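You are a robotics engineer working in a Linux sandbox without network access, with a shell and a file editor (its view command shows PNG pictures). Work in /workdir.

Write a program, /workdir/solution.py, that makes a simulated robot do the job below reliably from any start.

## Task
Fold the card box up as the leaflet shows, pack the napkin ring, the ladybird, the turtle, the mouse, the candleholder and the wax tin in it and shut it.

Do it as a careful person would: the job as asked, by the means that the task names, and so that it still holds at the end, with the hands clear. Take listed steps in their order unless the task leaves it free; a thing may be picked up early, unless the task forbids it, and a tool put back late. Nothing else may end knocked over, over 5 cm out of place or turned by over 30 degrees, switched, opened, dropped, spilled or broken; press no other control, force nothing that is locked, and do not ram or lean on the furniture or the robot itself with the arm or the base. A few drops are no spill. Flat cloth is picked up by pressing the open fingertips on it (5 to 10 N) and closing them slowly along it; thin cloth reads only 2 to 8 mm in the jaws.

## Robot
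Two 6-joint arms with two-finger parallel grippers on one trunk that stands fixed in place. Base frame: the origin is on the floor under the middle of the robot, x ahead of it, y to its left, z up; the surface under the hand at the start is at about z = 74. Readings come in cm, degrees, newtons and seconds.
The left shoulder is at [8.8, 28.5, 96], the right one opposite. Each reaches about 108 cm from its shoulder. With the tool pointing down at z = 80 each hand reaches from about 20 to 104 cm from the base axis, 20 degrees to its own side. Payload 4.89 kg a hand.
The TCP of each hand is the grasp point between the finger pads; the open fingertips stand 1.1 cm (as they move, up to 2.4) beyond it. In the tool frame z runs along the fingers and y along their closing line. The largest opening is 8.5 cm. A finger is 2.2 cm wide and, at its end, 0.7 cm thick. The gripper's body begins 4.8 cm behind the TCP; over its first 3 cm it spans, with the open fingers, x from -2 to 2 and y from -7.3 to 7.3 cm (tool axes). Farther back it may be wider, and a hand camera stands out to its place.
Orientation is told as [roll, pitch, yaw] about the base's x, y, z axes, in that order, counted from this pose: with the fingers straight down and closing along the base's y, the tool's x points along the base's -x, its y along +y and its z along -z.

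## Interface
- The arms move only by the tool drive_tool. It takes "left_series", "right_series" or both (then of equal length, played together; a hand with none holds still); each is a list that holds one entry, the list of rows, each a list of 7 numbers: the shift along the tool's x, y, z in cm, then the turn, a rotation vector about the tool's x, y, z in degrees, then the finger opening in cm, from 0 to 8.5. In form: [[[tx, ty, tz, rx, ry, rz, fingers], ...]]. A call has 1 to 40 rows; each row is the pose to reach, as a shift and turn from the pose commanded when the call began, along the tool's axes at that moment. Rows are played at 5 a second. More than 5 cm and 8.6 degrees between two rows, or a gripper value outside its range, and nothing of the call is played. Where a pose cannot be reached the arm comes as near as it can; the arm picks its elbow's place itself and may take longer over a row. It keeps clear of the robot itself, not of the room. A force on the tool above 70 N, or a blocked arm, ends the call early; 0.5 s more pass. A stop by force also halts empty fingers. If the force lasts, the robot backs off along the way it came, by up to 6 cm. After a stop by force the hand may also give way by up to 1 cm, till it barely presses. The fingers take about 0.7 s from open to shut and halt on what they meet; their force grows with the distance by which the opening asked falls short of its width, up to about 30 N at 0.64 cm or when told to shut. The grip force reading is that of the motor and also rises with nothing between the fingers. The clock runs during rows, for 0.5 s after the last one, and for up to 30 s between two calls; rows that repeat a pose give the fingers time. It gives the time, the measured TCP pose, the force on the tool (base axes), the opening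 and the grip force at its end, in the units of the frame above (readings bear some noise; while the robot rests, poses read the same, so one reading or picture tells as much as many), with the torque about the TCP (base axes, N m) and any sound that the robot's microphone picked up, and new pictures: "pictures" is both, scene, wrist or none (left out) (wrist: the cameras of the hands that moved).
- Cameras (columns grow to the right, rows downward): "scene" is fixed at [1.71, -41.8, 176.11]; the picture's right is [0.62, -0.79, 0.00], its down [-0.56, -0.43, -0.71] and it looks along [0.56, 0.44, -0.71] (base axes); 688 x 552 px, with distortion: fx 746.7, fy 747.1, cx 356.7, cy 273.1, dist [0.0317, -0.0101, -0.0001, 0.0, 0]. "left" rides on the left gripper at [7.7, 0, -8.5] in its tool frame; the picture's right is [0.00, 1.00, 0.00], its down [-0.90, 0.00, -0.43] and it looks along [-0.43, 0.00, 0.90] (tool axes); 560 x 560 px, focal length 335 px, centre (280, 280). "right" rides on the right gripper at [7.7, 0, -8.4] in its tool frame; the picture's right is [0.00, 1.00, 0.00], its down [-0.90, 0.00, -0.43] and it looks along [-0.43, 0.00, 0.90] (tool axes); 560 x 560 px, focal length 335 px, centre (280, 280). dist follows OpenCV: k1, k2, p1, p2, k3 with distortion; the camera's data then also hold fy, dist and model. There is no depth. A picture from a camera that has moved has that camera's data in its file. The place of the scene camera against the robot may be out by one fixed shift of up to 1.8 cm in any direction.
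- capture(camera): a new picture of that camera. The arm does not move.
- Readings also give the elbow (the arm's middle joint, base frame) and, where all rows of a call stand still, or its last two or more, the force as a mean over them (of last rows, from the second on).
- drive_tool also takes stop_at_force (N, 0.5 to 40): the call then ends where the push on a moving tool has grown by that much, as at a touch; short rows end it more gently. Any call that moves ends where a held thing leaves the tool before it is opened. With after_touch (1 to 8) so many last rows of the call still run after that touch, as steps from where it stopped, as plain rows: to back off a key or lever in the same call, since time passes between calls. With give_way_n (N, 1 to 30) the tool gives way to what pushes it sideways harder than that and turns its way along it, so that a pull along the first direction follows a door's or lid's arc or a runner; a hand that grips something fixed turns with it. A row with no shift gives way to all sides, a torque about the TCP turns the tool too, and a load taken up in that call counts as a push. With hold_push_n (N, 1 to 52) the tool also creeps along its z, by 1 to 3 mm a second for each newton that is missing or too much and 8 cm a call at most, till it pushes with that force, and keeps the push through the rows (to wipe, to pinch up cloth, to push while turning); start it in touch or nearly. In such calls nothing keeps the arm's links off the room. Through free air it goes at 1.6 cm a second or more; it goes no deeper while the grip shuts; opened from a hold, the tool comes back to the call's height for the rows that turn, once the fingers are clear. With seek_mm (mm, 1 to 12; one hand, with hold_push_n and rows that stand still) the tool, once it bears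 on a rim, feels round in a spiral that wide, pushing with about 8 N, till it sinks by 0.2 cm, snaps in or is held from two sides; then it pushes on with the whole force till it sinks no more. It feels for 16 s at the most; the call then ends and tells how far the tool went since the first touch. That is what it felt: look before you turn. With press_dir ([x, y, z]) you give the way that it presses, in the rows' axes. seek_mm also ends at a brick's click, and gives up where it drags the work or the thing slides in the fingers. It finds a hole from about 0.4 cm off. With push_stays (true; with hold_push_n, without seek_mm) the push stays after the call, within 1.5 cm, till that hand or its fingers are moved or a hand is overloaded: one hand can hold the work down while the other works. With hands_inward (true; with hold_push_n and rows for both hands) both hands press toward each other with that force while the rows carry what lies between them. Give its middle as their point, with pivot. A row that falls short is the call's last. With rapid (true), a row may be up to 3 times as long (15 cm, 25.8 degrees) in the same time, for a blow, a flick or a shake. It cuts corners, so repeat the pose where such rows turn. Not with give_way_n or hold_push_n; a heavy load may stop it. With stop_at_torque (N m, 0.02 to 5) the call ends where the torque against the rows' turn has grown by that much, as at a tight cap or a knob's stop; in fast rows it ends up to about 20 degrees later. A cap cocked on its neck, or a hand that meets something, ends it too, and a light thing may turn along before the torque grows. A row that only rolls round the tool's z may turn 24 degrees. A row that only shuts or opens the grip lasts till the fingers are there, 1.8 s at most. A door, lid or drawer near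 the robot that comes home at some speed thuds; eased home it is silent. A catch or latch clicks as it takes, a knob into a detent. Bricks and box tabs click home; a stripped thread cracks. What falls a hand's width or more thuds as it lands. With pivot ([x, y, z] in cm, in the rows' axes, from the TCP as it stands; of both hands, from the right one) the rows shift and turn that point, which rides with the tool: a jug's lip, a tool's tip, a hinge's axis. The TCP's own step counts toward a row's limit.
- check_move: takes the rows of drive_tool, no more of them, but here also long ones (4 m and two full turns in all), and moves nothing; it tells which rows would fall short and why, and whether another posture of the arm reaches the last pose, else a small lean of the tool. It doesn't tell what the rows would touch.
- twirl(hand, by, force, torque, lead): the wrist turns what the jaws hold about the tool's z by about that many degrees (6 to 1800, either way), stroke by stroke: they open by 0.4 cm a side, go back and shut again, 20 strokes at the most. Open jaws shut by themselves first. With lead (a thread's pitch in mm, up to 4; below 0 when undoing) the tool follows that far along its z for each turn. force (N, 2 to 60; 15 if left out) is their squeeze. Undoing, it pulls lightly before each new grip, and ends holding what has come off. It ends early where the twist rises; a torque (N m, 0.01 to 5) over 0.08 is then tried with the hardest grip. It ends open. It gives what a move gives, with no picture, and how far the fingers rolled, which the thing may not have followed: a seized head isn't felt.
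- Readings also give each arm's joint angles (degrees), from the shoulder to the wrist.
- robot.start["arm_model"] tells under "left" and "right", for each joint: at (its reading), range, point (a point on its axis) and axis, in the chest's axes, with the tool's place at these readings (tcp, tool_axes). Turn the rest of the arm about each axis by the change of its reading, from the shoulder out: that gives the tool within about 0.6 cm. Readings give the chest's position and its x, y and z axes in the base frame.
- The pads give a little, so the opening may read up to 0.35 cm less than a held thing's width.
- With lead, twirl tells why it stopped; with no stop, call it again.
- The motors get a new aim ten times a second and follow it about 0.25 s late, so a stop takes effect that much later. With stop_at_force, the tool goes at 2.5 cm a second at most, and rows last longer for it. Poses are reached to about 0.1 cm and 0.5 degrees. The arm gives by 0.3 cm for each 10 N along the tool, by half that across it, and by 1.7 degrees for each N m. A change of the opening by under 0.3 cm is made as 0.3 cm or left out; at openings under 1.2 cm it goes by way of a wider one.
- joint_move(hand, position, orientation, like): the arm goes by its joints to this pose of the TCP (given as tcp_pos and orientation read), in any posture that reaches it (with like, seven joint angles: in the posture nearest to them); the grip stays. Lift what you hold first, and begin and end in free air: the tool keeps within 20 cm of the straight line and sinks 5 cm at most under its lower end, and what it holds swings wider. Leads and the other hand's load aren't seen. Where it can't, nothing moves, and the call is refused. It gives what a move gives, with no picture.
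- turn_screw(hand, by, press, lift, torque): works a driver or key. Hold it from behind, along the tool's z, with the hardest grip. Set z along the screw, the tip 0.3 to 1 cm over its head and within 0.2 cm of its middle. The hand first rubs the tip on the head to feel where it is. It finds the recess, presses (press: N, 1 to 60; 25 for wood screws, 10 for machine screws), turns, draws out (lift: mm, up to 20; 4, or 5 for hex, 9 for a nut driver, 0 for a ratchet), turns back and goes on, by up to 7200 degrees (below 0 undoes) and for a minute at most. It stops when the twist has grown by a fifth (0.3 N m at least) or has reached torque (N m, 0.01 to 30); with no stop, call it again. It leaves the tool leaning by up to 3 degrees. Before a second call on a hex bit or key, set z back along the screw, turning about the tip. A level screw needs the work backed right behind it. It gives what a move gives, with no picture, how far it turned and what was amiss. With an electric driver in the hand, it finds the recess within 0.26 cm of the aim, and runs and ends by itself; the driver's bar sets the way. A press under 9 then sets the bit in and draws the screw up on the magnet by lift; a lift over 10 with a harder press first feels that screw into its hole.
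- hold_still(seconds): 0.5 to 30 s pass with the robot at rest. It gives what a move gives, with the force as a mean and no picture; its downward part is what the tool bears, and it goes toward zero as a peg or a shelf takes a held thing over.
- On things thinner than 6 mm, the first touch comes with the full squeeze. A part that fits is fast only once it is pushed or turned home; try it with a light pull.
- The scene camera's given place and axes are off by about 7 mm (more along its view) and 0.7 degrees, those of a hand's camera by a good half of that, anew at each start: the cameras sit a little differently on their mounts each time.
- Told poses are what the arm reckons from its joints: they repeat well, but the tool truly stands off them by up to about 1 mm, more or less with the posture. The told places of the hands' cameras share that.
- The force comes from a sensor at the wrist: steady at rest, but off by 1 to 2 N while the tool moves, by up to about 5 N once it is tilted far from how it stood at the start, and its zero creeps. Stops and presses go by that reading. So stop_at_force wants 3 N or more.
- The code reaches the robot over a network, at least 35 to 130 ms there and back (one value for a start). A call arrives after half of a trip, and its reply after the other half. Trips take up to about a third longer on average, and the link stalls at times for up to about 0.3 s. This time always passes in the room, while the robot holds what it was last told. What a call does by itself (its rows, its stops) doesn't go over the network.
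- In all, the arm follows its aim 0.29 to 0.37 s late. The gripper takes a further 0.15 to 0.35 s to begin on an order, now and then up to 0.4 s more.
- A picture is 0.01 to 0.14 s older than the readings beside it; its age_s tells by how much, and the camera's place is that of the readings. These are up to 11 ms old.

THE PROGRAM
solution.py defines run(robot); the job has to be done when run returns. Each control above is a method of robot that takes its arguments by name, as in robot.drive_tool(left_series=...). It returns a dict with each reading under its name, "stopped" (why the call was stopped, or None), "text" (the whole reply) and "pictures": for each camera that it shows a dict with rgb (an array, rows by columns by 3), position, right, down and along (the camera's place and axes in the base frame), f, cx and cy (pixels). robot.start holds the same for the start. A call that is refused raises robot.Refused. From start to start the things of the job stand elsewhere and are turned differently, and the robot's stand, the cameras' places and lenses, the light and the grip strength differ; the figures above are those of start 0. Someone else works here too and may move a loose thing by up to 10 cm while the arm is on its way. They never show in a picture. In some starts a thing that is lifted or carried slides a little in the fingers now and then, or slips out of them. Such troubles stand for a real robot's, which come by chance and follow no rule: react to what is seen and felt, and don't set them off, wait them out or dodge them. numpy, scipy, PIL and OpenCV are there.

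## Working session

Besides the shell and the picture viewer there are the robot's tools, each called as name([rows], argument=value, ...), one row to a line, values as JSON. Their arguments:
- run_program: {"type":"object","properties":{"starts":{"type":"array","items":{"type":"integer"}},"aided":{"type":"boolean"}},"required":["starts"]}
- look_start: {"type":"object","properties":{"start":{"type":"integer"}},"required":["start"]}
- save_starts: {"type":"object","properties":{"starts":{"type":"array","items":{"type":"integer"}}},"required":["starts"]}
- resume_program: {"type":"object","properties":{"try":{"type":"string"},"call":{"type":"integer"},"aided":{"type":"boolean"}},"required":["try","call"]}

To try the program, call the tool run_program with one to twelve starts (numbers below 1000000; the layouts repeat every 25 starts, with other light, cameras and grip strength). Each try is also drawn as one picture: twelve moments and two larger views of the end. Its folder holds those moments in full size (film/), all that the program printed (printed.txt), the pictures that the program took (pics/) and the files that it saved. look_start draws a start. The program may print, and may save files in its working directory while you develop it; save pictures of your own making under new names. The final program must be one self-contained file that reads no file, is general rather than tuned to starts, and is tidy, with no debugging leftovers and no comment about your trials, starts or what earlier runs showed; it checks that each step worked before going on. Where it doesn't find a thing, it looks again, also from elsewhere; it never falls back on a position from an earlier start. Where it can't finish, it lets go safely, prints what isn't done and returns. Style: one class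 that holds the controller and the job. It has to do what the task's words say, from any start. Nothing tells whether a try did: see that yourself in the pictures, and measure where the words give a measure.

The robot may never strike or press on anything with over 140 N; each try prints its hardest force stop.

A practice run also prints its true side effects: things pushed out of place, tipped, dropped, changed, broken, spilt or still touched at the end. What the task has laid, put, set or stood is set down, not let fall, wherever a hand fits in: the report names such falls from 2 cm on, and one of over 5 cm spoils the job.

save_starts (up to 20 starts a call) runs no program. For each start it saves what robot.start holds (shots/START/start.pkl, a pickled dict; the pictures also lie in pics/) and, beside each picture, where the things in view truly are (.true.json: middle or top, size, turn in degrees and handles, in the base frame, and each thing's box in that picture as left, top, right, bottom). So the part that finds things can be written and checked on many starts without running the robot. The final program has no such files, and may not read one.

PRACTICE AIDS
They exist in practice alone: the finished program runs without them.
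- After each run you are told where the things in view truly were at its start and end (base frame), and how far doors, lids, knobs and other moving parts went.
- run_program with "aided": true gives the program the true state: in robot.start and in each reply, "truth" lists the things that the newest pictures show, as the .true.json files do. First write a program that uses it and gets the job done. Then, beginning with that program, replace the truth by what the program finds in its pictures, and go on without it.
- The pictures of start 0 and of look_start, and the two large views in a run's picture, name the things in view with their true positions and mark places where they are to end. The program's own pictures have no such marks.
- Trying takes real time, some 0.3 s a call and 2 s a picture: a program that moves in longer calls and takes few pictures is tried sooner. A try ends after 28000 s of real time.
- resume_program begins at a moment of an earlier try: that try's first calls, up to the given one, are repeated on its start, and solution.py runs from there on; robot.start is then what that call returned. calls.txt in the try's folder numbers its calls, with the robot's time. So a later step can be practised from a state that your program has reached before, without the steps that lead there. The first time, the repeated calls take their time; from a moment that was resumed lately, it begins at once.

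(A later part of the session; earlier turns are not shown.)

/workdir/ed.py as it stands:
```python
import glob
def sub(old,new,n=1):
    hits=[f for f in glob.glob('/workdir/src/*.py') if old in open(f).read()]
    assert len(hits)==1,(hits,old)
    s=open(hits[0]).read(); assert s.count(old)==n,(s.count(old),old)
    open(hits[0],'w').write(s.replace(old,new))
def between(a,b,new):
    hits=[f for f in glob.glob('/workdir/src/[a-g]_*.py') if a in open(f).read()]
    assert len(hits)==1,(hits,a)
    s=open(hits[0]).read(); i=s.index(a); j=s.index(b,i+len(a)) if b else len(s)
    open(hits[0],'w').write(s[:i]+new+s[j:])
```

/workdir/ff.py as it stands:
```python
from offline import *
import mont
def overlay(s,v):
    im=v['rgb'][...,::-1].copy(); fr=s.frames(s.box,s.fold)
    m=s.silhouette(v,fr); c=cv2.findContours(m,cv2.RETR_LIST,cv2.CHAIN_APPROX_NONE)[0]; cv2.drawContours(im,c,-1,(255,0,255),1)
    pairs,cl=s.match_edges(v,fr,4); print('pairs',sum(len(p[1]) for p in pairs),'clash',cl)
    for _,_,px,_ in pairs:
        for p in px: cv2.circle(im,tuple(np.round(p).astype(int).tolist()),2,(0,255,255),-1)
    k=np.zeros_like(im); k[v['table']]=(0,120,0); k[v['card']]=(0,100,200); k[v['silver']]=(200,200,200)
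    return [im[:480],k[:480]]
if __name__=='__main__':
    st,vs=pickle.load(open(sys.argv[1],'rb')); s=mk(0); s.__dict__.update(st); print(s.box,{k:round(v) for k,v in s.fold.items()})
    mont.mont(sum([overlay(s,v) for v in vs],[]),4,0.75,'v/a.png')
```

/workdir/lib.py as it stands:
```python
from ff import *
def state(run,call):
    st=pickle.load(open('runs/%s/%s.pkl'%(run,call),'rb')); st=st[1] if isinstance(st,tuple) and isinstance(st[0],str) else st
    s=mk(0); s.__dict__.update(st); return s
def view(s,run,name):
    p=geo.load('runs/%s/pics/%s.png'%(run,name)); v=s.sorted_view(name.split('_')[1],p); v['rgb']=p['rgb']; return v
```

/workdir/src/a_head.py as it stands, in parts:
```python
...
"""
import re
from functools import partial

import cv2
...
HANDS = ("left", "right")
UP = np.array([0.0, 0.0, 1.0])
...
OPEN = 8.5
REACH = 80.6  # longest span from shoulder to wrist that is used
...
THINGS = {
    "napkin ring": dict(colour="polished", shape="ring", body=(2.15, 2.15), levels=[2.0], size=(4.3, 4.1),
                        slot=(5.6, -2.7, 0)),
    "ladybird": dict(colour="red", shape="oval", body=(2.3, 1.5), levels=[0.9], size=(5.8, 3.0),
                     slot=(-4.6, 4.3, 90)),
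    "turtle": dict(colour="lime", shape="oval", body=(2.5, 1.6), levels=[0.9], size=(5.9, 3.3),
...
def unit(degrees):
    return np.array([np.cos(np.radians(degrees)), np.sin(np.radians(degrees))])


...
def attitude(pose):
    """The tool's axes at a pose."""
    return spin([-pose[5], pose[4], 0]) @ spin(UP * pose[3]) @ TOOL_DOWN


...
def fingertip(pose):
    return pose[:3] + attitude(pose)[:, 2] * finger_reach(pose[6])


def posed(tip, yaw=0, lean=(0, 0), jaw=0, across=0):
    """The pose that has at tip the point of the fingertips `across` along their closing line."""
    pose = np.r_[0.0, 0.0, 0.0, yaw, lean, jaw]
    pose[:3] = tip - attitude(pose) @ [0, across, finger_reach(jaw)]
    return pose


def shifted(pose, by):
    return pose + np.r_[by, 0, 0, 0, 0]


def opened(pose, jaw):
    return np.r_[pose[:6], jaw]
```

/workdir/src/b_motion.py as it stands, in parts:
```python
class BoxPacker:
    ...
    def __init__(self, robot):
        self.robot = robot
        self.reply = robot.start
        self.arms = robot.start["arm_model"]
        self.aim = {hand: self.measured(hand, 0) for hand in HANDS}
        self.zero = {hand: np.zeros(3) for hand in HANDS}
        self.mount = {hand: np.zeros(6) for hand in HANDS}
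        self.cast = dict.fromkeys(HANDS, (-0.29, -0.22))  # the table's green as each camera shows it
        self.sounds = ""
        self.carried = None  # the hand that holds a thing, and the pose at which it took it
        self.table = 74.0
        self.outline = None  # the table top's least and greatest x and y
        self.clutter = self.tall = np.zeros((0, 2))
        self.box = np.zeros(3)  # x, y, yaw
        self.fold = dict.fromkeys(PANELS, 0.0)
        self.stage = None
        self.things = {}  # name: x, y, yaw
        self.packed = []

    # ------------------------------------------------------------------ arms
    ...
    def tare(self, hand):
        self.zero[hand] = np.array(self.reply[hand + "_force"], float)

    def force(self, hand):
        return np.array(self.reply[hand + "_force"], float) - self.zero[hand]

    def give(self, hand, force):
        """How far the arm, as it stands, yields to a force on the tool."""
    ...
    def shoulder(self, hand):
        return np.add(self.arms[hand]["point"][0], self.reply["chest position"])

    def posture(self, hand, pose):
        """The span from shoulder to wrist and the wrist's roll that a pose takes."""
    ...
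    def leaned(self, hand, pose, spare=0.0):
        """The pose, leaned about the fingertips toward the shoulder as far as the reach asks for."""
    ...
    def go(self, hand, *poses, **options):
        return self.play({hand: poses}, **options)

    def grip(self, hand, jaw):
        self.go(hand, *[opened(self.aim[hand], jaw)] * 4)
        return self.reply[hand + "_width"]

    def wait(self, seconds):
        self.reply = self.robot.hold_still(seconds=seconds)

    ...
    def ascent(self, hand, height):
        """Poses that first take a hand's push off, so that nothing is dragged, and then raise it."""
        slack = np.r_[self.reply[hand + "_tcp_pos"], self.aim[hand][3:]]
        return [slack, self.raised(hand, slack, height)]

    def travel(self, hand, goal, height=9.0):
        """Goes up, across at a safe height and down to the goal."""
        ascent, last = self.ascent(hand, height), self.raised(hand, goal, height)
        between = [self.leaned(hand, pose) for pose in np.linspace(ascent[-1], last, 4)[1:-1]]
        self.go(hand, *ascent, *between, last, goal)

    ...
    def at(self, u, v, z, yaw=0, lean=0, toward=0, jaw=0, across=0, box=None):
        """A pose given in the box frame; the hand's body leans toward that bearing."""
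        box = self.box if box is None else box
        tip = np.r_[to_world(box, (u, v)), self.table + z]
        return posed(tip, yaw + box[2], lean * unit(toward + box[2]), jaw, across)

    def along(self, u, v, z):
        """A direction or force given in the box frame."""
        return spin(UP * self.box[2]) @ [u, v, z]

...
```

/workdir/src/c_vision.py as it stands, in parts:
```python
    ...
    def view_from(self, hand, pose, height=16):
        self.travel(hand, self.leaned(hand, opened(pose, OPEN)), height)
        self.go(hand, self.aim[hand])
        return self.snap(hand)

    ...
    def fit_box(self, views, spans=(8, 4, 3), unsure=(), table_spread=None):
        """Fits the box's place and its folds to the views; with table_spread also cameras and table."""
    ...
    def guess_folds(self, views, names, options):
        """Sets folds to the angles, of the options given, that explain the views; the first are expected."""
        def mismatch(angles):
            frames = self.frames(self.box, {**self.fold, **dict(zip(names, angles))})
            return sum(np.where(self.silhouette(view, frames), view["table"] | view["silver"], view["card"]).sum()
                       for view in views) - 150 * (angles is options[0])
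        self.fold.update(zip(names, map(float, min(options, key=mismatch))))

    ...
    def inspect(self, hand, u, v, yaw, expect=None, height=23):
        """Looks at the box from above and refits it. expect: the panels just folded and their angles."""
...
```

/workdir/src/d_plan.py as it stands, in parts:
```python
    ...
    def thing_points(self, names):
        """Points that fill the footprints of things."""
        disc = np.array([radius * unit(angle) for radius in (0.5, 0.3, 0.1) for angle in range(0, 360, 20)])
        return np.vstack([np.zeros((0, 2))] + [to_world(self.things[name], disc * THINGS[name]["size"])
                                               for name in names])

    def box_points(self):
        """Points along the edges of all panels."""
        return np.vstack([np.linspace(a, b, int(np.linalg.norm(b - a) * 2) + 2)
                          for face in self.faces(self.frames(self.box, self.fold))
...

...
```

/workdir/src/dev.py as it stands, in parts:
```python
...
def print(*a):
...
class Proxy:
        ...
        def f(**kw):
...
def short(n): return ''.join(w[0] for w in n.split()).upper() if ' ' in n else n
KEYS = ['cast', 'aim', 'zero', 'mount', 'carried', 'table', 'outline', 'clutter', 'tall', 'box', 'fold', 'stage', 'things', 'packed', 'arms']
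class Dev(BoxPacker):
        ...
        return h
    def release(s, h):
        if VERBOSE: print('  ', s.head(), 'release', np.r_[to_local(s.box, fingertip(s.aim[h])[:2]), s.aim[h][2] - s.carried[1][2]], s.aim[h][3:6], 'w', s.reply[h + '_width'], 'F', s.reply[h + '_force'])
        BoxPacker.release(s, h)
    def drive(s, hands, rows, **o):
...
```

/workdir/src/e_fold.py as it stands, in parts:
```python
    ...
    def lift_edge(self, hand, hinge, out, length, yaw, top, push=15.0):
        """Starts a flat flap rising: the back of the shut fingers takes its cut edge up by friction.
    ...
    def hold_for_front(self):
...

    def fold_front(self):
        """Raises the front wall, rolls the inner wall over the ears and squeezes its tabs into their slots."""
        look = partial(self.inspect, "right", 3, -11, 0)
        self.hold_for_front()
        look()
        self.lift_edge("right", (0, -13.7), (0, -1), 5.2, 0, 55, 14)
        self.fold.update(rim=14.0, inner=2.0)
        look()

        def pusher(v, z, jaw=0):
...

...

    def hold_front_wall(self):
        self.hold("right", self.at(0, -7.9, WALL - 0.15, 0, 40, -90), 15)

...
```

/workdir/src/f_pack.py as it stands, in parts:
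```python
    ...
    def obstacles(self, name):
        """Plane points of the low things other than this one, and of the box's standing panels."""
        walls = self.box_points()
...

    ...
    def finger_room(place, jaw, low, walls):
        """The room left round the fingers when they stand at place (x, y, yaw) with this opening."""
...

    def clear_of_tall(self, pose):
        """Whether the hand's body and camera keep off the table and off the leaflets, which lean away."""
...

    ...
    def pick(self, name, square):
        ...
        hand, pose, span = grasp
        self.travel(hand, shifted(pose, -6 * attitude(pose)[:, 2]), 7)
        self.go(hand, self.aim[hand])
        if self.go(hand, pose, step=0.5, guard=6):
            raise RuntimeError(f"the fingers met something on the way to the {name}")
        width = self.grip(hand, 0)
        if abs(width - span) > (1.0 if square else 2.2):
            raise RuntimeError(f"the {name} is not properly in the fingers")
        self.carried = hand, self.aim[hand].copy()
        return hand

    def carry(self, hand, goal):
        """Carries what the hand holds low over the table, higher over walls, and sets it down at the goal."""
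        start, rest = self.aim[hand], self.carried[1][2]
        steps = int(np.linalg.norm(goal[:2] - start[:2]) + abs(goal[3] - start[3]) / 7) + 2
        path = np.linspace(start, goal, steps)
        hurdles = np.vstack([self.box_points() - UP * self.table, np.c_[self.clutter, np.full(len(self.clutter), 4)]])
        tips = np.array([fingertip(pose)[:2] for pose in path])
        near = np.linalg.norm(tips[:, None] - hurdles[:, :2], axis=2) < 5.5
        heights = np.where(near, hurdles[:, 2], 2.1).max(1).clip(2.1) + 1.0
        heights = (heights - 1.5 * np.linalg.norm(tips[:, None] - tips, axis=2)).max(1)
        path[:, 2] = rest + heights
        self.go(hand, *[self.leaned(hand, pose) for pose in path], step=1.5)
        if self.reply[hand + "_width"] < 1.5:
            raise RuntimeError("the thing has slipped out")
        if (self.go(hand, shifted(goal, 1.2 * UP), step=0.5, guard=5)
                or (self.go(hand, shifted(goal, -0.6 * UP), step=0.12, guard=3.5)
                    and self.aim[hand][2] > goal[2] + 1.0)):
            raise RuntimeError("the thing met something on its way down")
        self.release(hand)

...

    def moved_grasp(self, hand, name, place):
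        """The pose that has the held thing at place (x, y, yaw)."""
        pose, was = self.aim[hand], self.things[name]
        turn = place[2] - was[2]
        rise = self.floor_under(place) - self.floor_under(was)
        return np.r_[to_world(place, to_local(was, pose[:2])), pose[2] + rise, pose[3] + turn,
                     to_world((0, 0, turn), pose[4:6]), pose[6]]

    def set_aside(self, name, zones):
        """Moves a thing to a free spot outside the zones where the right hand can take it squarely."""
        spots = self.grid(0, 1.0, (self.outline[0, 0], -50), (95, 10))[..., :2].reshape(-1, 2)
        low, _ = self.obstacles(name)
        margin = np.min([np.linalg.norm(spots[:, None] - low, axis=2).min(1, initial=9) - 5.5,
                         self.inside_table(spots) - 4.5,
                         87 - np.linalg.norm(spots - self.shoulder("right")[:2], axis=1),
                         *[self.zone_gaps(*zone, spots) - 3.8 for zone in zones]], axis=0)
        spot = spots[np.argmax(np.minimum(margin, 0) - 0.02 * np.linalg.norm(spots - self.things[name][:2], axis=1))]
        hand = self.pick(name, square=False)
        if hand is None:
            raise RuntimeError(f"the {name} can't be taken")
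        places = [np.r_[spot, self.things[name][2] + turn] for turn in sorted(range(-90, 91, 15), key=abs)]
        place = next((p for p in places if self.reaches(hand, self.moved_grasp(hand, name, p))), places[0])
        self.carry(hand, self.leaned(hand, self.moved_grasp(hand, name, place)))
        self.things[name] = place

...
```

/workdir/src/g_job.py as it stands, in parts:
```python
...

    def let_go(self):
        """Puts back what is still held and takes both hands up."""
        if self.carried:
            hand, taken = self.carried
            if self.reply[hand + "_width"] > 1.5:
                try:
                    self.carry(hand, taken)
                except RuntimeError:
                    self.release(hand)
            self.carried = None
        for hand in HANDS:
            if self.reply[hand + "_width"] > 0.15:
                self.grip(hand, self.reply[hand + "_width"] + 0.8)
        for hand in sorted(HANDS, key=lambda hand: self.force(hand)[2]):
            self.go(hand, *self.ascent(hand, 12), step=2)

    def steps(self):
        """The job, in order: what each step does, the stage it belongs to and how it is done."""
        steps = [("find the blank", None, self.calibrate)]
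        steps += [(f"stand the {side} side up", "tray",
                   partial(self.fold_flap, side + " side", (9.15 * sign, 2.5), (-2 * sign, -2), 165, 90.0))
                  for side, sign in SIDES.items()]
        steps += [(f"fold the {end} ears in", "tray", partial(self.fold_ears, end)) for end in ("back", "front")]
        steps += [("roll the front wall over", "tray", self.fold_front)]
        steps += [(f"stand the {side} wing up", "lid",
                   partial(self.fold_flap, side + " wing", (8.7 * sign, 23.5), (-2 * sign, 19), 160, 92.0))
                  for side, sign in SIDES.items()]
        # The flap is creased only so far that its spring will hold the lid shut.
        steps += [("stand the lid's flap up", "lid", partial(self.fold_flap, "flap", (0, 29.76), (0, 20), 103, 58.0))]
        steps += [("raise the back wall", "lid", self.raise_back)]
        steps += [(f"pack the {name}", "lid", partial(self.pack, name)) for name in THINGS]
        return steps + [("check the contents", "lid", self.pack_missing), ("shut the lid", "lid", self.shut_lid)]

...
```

View /workdir/v/a.png

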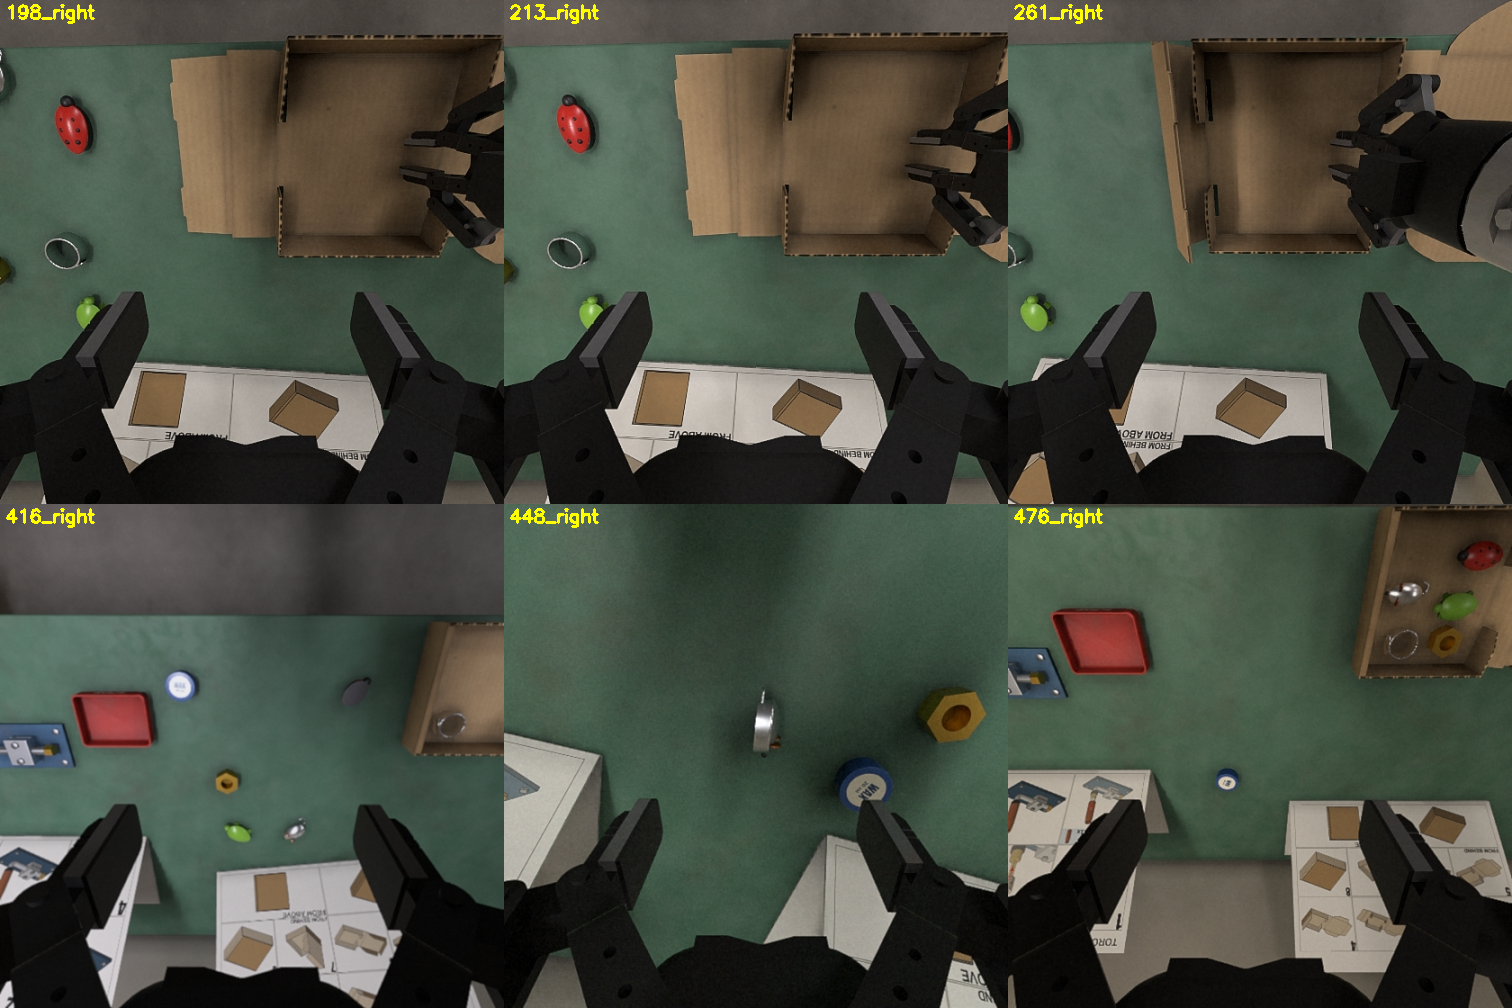

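```bash
cd /workdir && TRIES=2 ./mk dev 4 "stand the near wing" 050_start26 156
```

```text
1421 solution.py
```

resume_program(try="050_start26", call=156, aided=true)

```text
start 26: the program ran to its end; ended at 412 s after 48 calls; force stops 0; side effects: none; picture: runs/051_start26/film.png
truly, at the start (base frame, cm): card box middle [79.7, 4.7, 74.1], turned -25.0 degrees; napkin ring middle [79.5, -23.4, 75.0], turned 107.0 degrees; card box inside top [79.8, 4.9, 74.3], turned -25.0 degrees; ladybird middle [65.8, -19.0, 74.9], turned 178.0 degrees; turtle middle [88.8, -23.0, 74.9], turned 168.0 degrees; mouse middle [61.5, -25.9, 75.0], turned 140.0 degrees; candleholder middle [82.1, -33.8, 75.0], turned -10.0 degrees; wax tin middle [72.1, -34.3, 74.9], turned 76.0 degrees; tray middle [74.0, -44.5, 75.2], turned -90.0 degrees; card box left front ear middle [64.5, -0.6, 74.1], turned to -0.0 degrees (shut 90.0, open 0.0); card box left side middle [69.2, 9.6, 74.1], turned to 0.0 degrees (shut 90.0, open 0.0); card box left back ear middle [73.9, 19.6, 74.1], turned to 0.0 degrees (shut 90.0, open 0.0); card box front wall middle [75.1, -5.3, 74.1], turned to -0.0 degrees (shut 90.0, open 0.0); card box wall top middle [73.9, -7.8, 74.1], turned to -0.0 degrees (shut 90.0, open 0.0); card box inner wall middle [72.8, -10.2, 74.1], turned to 0.0 degrees (shut 90.0, open 0.0); card box back wall middle [84.4, 14.8, 74.1], turned to -0.0 degrees (shut 90.0, open 0.0)
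truly, at the end (base frame, cm): card box middle [69.2, 10.1, 74.1], turned -1.0 degrees; napkin ring middle [79.5, -23.4, 75.0], turned 107.0 degrees; card box inside top [69.2, 10.2, 74.3], turned -1.0 degrees; ladybird middle [65.8, -19.0, 74.9], turned 178.0 degrees; turtle middle [88.8, -23.0, 74.9], turned 168.0 degrees; mouse middle [61.5, -25.9, 75.0], turned 140.0 degrees; candleholder middle [82.1, -33.8, 75.0], turned -10.0 degrees; wax tin middle [72.1, -34.3, 74.9], turned 76.0 degrees; card box back wall middle [69.4, 21.1, 74.2], turned to 0.3 degrees (shut 90.0, open 0.0); card box right back ear middle [75.8, 18.4, 76.5], turned to 87.5 degrees (shut 90.0, open 0.0); card box left back ear middle [62.9, 18.5, 76.5], turned to 90.9 degrees (shut 90.0, open 0.0); card box right side middle [78.3, 9.9, 76.6], turned to 90.2 degrees (shut 90.0, open 0.0); card box left side middle [60.0, 10.2, 76.6], turned to 90.0 degrees (shut 90.0, open 0.0); card box inner wall middle [69.0, 2.1, 76.7], turned to 97.2 degrees (shut 90.0, open 0.0); card box wall top middle [69.0, 1.7, 79.0], turned to 81.8 degrees (shut 90.0, open 0.0); card box front wall middle [69.0, 1.4, 76.6], turned to 89.5 degrees (shut 90.0, open 0.0)
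truly, parts that move: card box left front ear turns from 90 (shut) to 0 (open) degrees: -0 at the start, -71.9 to 152.4 on the way, 89.6 at the end; card box left side turns from 90 (shut) to 0 (open) degrees: 0 at the start, -0.1 to 158.8 on the way, 90 at the end; card box left back ear turns from 90 (shut) to 0 (open) degrees: 0 at the start, -71.9 to 159.8 on the way, 90.9 at the end; card box front wall turns from 90 (shut) to 0 (open) degrees: -0 at the start, -0.1 to 90.5 on the way, 89.5 at the end; card box wall top turns from 90 (shut) to 0 (open) degrees: -0 at the start, -0.1 to 97.6 on the way, 81.8 at the end; card box inner wall turns from 90 (shut) to 0 (open) degrees: 0 at the start, 0 to 109.1 on the way, 97.2 at the end; card box back wall turns from 90 (shut) to 0 (open) degrees: -0 at the start, -0 to 0.4 on the way, 0.3 at the end; card box left lid wing turns from 90 (shut) to 0 (open) degrees: 0 at the start, 0 to 0.2 on the way, 0.2 at the end
```

```bash
cd /workdir && ./L 130 | tail -n +22 | head -75
```

```text
      #175 t358  r[ -0.03 -21.15   2.06] F[-0.4  0.4  0. ] g0.00  FW=1 IW=12 WT=7
      #176 t361  r[  2.93 -11.    23.06] F[-0.4 -0.2 -0.1] g8.53  
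      #177 t362  r[  2.94 -11.02  23.06] F[-0.4 -0.3 -0.3] g8.53  
   #178 t362 fit [69.25 10.27 -1.14]   err [ 0.05 -0.03 -0.14] | 
      #179 t364  r[ -0.1  -20.74   2.59] F[ 0.  -0.4 -0.2] g0.00  
      #180 t366  r[ -0.04 -20.68   0.2 ] F[ 0.1 -0.4 -0.1] g0.00  
      #181 t367  r[ -0.09 -19.91   0.19] F[-0.2 -0.  -0.5] g0.00  
      #182 t368  r[ -0.08 -19.8    0.19] F[-1.5 -1.3 -0.4] g0.00  
      #183 t369  r[ -0.09 -19.75   0.29] F[-1.4 -5.9  1.1] g0.00  FW=-0 IW=12 WT=8
      #184 t378  r[-0.06 -8.62  7.58] F[ 0.3 -0.8  3.9] g3.51  FW=90 IW=26 LFE=90 RFE=91 WT=23
      #185 t380  r[-0.05 -7.3   5.61] F[-1.   0.7  5.2] g4.80  IW=36 LFE=91 RFE=92 WT=48
      #186 t382  r[-0.06 -6.64  4.35] F[0.8 0.4 3.9] g5.64  IW=34 RFE=94 WT=62
      #187 t383  r[-0.1  -6.59  3.2 ] F[1.3 1.  4.4] g5.19  FW=88 LFE=90 RFE=92 WT=82
      #188 t384  r[-0.13 -6.83  2.5 ] F[-0.5 -0.1  6.9] g4.48  FW=90 IW=36 WT=98
   STOP 189 stopped in row 2 (right hand): the held thing left the tool; the commanded pose is now the measured one
      #189 t387 stopped in row 2 (right hand): the held thing left the tool; the commanded pose is now the measured one r[-0.04 -7
      #190 t388  l[0.   4.97 0.66] F[-0.1  2.2 36.3] g2.20 r[-0.14 -7.15  1.57] F[0.7 3.  1.1] g3.51  FW=89 IW=47 RFE=90
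      #191 t390  r[-0.17 -7.43  1.24] F[0.5 3.8 1.8] g2.80  IW=56 WT=97
   STOP 192 stopped in row 1 (right hand): the held thing left the tool; the commanded pose is now the measured one
      #192 t391 stopped in row 1 (right hand): the held thing left the tool; the commanded pose is now the measured one r[-0.11 -7
      #193 t393  l[-0.02  4.97  0.66] F[-0.9  4.4 35.9] g2.20 r[-0.13 -7.6   1.19] F[-2.   2.9  2.2] g2.48  
      #194 t394  r[-0.12 -7.9   1.18] F[-1.1 12.7  0. ] g2.16  IW=72 WT=90
      #195 t396  r[-0.1  -8.18  1.27] F[-0.2  6.5 -0.3] g1.68  IW=92 WT=77
      #196 t398  r[-0.12 -8.54  1.34] F[-2.1 -1.7 -1.8] g0.92  FW=90 IW=109 WT=71
   TEXT 197 heard: click, click
      #197 t400  r[-0.04 -8.55  1.55] F[-1.1 -2.4 -0.5] g0.97  IW=100 WT=80
      #198 t401  r[ 0.02 -8.52  1.12] F[-0.7 -3.7  4.9] g0.97  IW=99 WT=82
      #199 t404  r[ 0.03 -8.51  1.25] F[-0.2  0.5 -0.5] g3.00  IW=97
      #200 t405  r[-0.11 -8.38  8.06] F[-0.2  0.2 -1. ] g3.00  
      #201 t407  r[ 2.93 -2.95 22.99] F[-0.2  0.2 -0.3] g8.48  LS=90 RS=90
      #202 t408  r[ 2.94 -2.96 23.  ] F[-0.3  0.2 -0.1] g8.48  
   #203 t408 fit [69.25  9.94 -1.18] front=89  err [ 0.05 -0.16 -0.18] | 
      #204 t412 the left hand fell short l[-0.01  5.09  0.85] F[ 0.4  0.2 -0.4] g3.04  
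Taking the hands away: the left hand fell short.
The box is packed and shut.
#204 t412 real 88 err [ 0.05 -0.16 -0.18] | 
```

```bash
cd /workdir && python3 - <<'E'
from ed import *
between('    def fold_front(self):','    def hold_front_wall','''    def pusher(self, v, z, jaw=0):
        """The pose with the outer face of the leading finger v behind the front wall's hinge."""
        return self.at(0, v - 8.65, z, 0, 2, 90, jaw, jaw / 2 + 0.65)

    def start_front(self):
        """Lifts the flat front wall's edge and feels for it. Gives how far it is off its seen place."""
        self.lift_edge("right", (0, -13.7), (0, -1), 5.2, 0, 55, 14)
        self.fold.update(rim=14.0, inner=2.0)
        self.inspect("right", 3, -11, 0)
        self.travel("right", self.pusher(-11.4, 2.5), 7)
        self.go("right", self.pusher(-11.4, 0.15), step=1)
        self.tare("right")
        for v in np.arange(-10.6, -9, 0.2):
            self.go("right", self.pusher(v, 0.15), step=0.3)
            if self.force("right") @ self.along(0, -1, 0) > 4:
                return v + 9.88
        raise RuntimeError("the front wall's edge is not felt")

    def look_at_front(self, v):
        """Looks how the front wall stands: as last known, rolled, sprung back or flat."""
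        names = ["front", "rim", "inner"]
        view = self.view_from("right", self.at(3, v, 23, jaw=OPEN), 12)
        self.guess_folds([view], names, [[self.fold[name] for name in names], (90, 82, 97), (0, 14, 2)] + [
            (front, rim, inner) for front in (20, 35, 50) for rim, inner in ((15, 5), (48, 20), (55, 55))])
        self.fit_box([view], unsure=names if 5 < self.fold["front"] < 80 else ())

    def fold_front(self):
        """Raises the front wall, rolls the inner wall over the ears and squeezes its tabs into their slots."""
        self.hold_for_front()
        self.look_at_front(-11)
        if self.fold["front"] > 80:
            return
        if self.fold["front"] < 12:
            offset = self.start_front()
        else:
            offset = 0
            self.travel("right", self.pusher(-11.4, 1), 11)
        rising = [(offset - r * c, max(0.1, 0.15 + r * s - below)) for (c, s), r, below in (
            (unit(20), 9.75, 1.6), (unit(30), 9.65, 1.6), (unit(40), 9.6, 1.8), (unit(52), 9.6, 2.1),
            (unit(65), 9.6, 2.3))]
        over = [(-2.2, 7.3), (0, 7.8, 1.5), (2, 7.6, 3), (3.3, 6.8, 4.4), (4.1, 5.3, 4.4)]
        self.sounds = ""
        self.go("right", *[self.pusher(*mark) for mark in rising + over], step=0.4)

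        # The outer finger backs the front wall while the inner one rolls the inner wall down.
        for angle, radius, down, outer in ((10, 3.2, 7, -9.3), (25, 3.3, 9, -9.0), (40, 3.5, 9, -8.85),
                                           (52, 3.7, 7, -8.85), (62, 3.9, 5, -8.85), (70, 4.0, 2, -8.85)):
            c, s = unit(angle)
            inner = -7.96 + radius * c + 0.15 * s
            pose = self.at(0, (inner + outer) / 2, 4.97 - radius * s + 0.15 * c, jaw=inner - outer)
            self.go("right", shifted(pose, -self.give("right", UP * down)), step=0.3)
        for light in (0.8, 0.9, 0.7, 0.8, 0.6):
            for jaw, z in ((1.8, 1.0), (1.3, 1.3), (0, 1.5), (light, 1.5), (light, 0.8)):
                self.go("right", *[opened(self.at(0, -8.35, z, jaw=1.2), jaw)] * 3)
            if self.sounds.count("click") >= 2:
                break
        self.grip("right", 3)
        self.go("right", self.at(0, -8.35, 8, jaw=3))
        self.fold.update(front=90.0, rim=82.0, inner=97.0)
        self.look_at_front(-3)
        if self.fold["front"] < 80:
            raise RuntimeError(f"the front wall does not stay up ({self.sounds.count('click')} tabs heard)")

''')
# let go
between('    def let_go(self):','    def steps','''    def let_go(self):
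        """Puts back what is still held, eases off what is pressed and takes both hands up."""
        self.wait(1)
        if self.carried:
            hand, name, taken = self.carried
            if self.reply[hand + "_width"] > 1:
                with suppress(RuntimeError):
                    self.carry(taken)
            if self.carried:
                self.things[name][:2] = fingertip(self.aim[hand])[:2]
                self.dropped[name] = self.things[name].copy()
                self.release()
        for hand in sorted(HANDS, key=lambda hand: self.force(hand)[2]):
            with suppress(RuntimeError):
                self.go(hand, *self.ascent(hand, 0))
                if self.reply[hand + "_width"] > 0.15:
                    self.grip(hand, self.reply[hand + "_width"] + 0.8)
            with suppress(RuntimeError):
                self.go(hand, *self.ascent(hand, 12), step=2)

''')
sub('import re\n','import re\nfrom contextlib import suppress\n')
sub("self.carried = None  # the hand that holds a thing, and the pose at which it took it","self.carried = None  # the hand that holds a thing, the thing, and the pose at which it took it")
sub("        self.packed = []\n","        self.sizes = {name: thing[\"size\"] for name, thing in THINGS.items()}\n        self.dropped = {}  # name: where it slipped out; it may lie any way up\n        self.packed = []\n")
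sub('self.carried = hand, self.aim[hand].copy()','self.carried = hand, name, self.aim[hand].copy()')
between('    def carry(self, hand, goal):','    def moved_grasp','''    def carry(self, goal):
        """Carries the held thing low over the table, higher over what is in its way, and sets it down."""
        hand, name, taken = self.carried
        start = self.aim[hand]
        path = np.linspace(start, goal, int(np.linalg.norm(goal[:2] - start[:2]) + abs(goal[3] - start[3]) / 7) + 2)
        hurdles = np.vstack([self.box_points() - UP * self.table] + [
            np.c_[points, np.full(len(points), height)]
            for points, height in ((self.clutter, 4), (self.thing_points(self.things.keys() - {name}), 2.2))])
        tips = np.array([fingertip(pose)[:2] for pose in path])
        near = np.linalg.norm(tips[:, None] - hurdles[:, :2], axis=2) < 5.5
        heights = np.where(near, hurdles[:, 2], 0).max(1).clip(0.4) + 1.0
        path[:, 2] = taken[2] + (heights - 1.5 * np.linalg.norm(tips[:, None] - tips, axis=2)).max(1)
        self.go(hand, *[self.leaned(hand, pose) for pose in path], step=1.5)
        if self.reply[hand + "_width"] < 1:
            raise RuntimeError(f"the {name} has slipped out")
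        if (self.go(hand, shifted(goal, 1.2 * UP), step=0.5, guard=5)
                or (self.go(hand, shifted(goal, -0.6 * UP), step=0.12, guard=3.5)
                    and self.aim[hand][2] > goal[2] + 1.0)):
            raise RuntimeError(f"the {name} met something on its way down")
        self.release()

    def release(self):
        hand, self.carried = self.carried[0], None
        self.grip(hand, self.reply[hand + "_width"] + 0.75)
        self.go(hand, self.leaned(hand, shifted(self.aim[hand], -7 * attitude(self.aim[hand])[:, 2])), step=2)

''')
sub('self.carry(hand, self.leaned(hand, self.moved_grasp(hand, name, place)))','self.carry(self.leaned(hand, self.moved_grasp(hand, name, place)))',2)
sub('''    def release(s, h):
''','''    def release(s):
        h = s.carried[0]
''')
sub('s.aim[h][2] - s.carried[1][2]','s.aim[h][2] - s.carried[2][2]')
sub('BoxPacker.release(s, h)','BoxPacker.release(s)')
sub("'packed', 'arms']","'packed', 'arms', 'sizes', 'dropped']")
E
cat > t1.py <<'E'
from lib import *
import glob,re
run='050_start37'; f=sorted(glob.glob('runs/%s/survey*.pkl'%run),key=lambda f:int(f.split('survey')[1][:-4]))[-1]
s=state(run,f.split('/')[-1][:-4]); place=s.things['wax tin']; print(place,len(s.tall),len(s.clutter),s.shoulder('right'))
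low,walls=s.obstacles('wax tin'); hand='right'
for yaw in range(-195,200,15):
    way=unit(yaw)*np.sign(unit(yaw)@(s.shoulder(hand)[:2]-place[:2]))
    for lean in range(0,85,3):
        sine=np.sin(np.radians(lean)); tip=np.r_[place[:2]-way*sine,s.table+0.45+0.8*sine]; pose=opened(posed(tip,yaw,way*lean,4.4),6.5)
        if s.posture(hand,pose)[0]<REACH-0.4: print(yaw,lean,np.round(s.posture(hand,pose),1),s.clear_of_tall(pose),round(s.finger_room(np.r_[place[:2],yaw],5.1,low,walls),1)); break
E
python3 t1.py
```

```text
[110.25 -23.75   0.  ] 0 598 [  6.   -42.    96.01]
-180 51 [  80.1 -177.9] False 9.0
-165 48 [  80.  -169.8] False 9.0
0 51 [80.1 -2.1] False 9.0
15 48 [80.  10.2] False 9.0
180 51 [ 80.1 177.9] False 9.0
195 48 [ 80.  169.8] False 9.0
```

```bash
cd /workdir && wc -l src/*.py && cat mk
```

```text
  164 src/a_head.py
  193 src/b_motion.py
  309 src/c_vision.py
  136 src/d_plan.py
   82 src/dev.py
  291 src/e_fold.py
  197 src/f_pack.py
   68 src/g_job.py
 1440 total
#!/bin/bash
# ./mk            final program
# ./mk dev VERBOSE STOP [rundir call]
cd /workdir; cat src/[a-g]_*.py > solution.py
if [ "$1" = dev ]; then
  R=None; [ -n "$4" ] && R="('$4', $5)"
  printf "\nVERBOSE = ${2:-0}\nSTOP = \"${3}\"\nRESUME = $R\nTRIES = ${TRIES:-5}\n" >> solution.py; cat src/dev.py >> solution.py
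fi
[ -n "$EXP" ] && cat $EXP >> solution.py
python3 -m py_compile solution.py && wc -l solution.py
```

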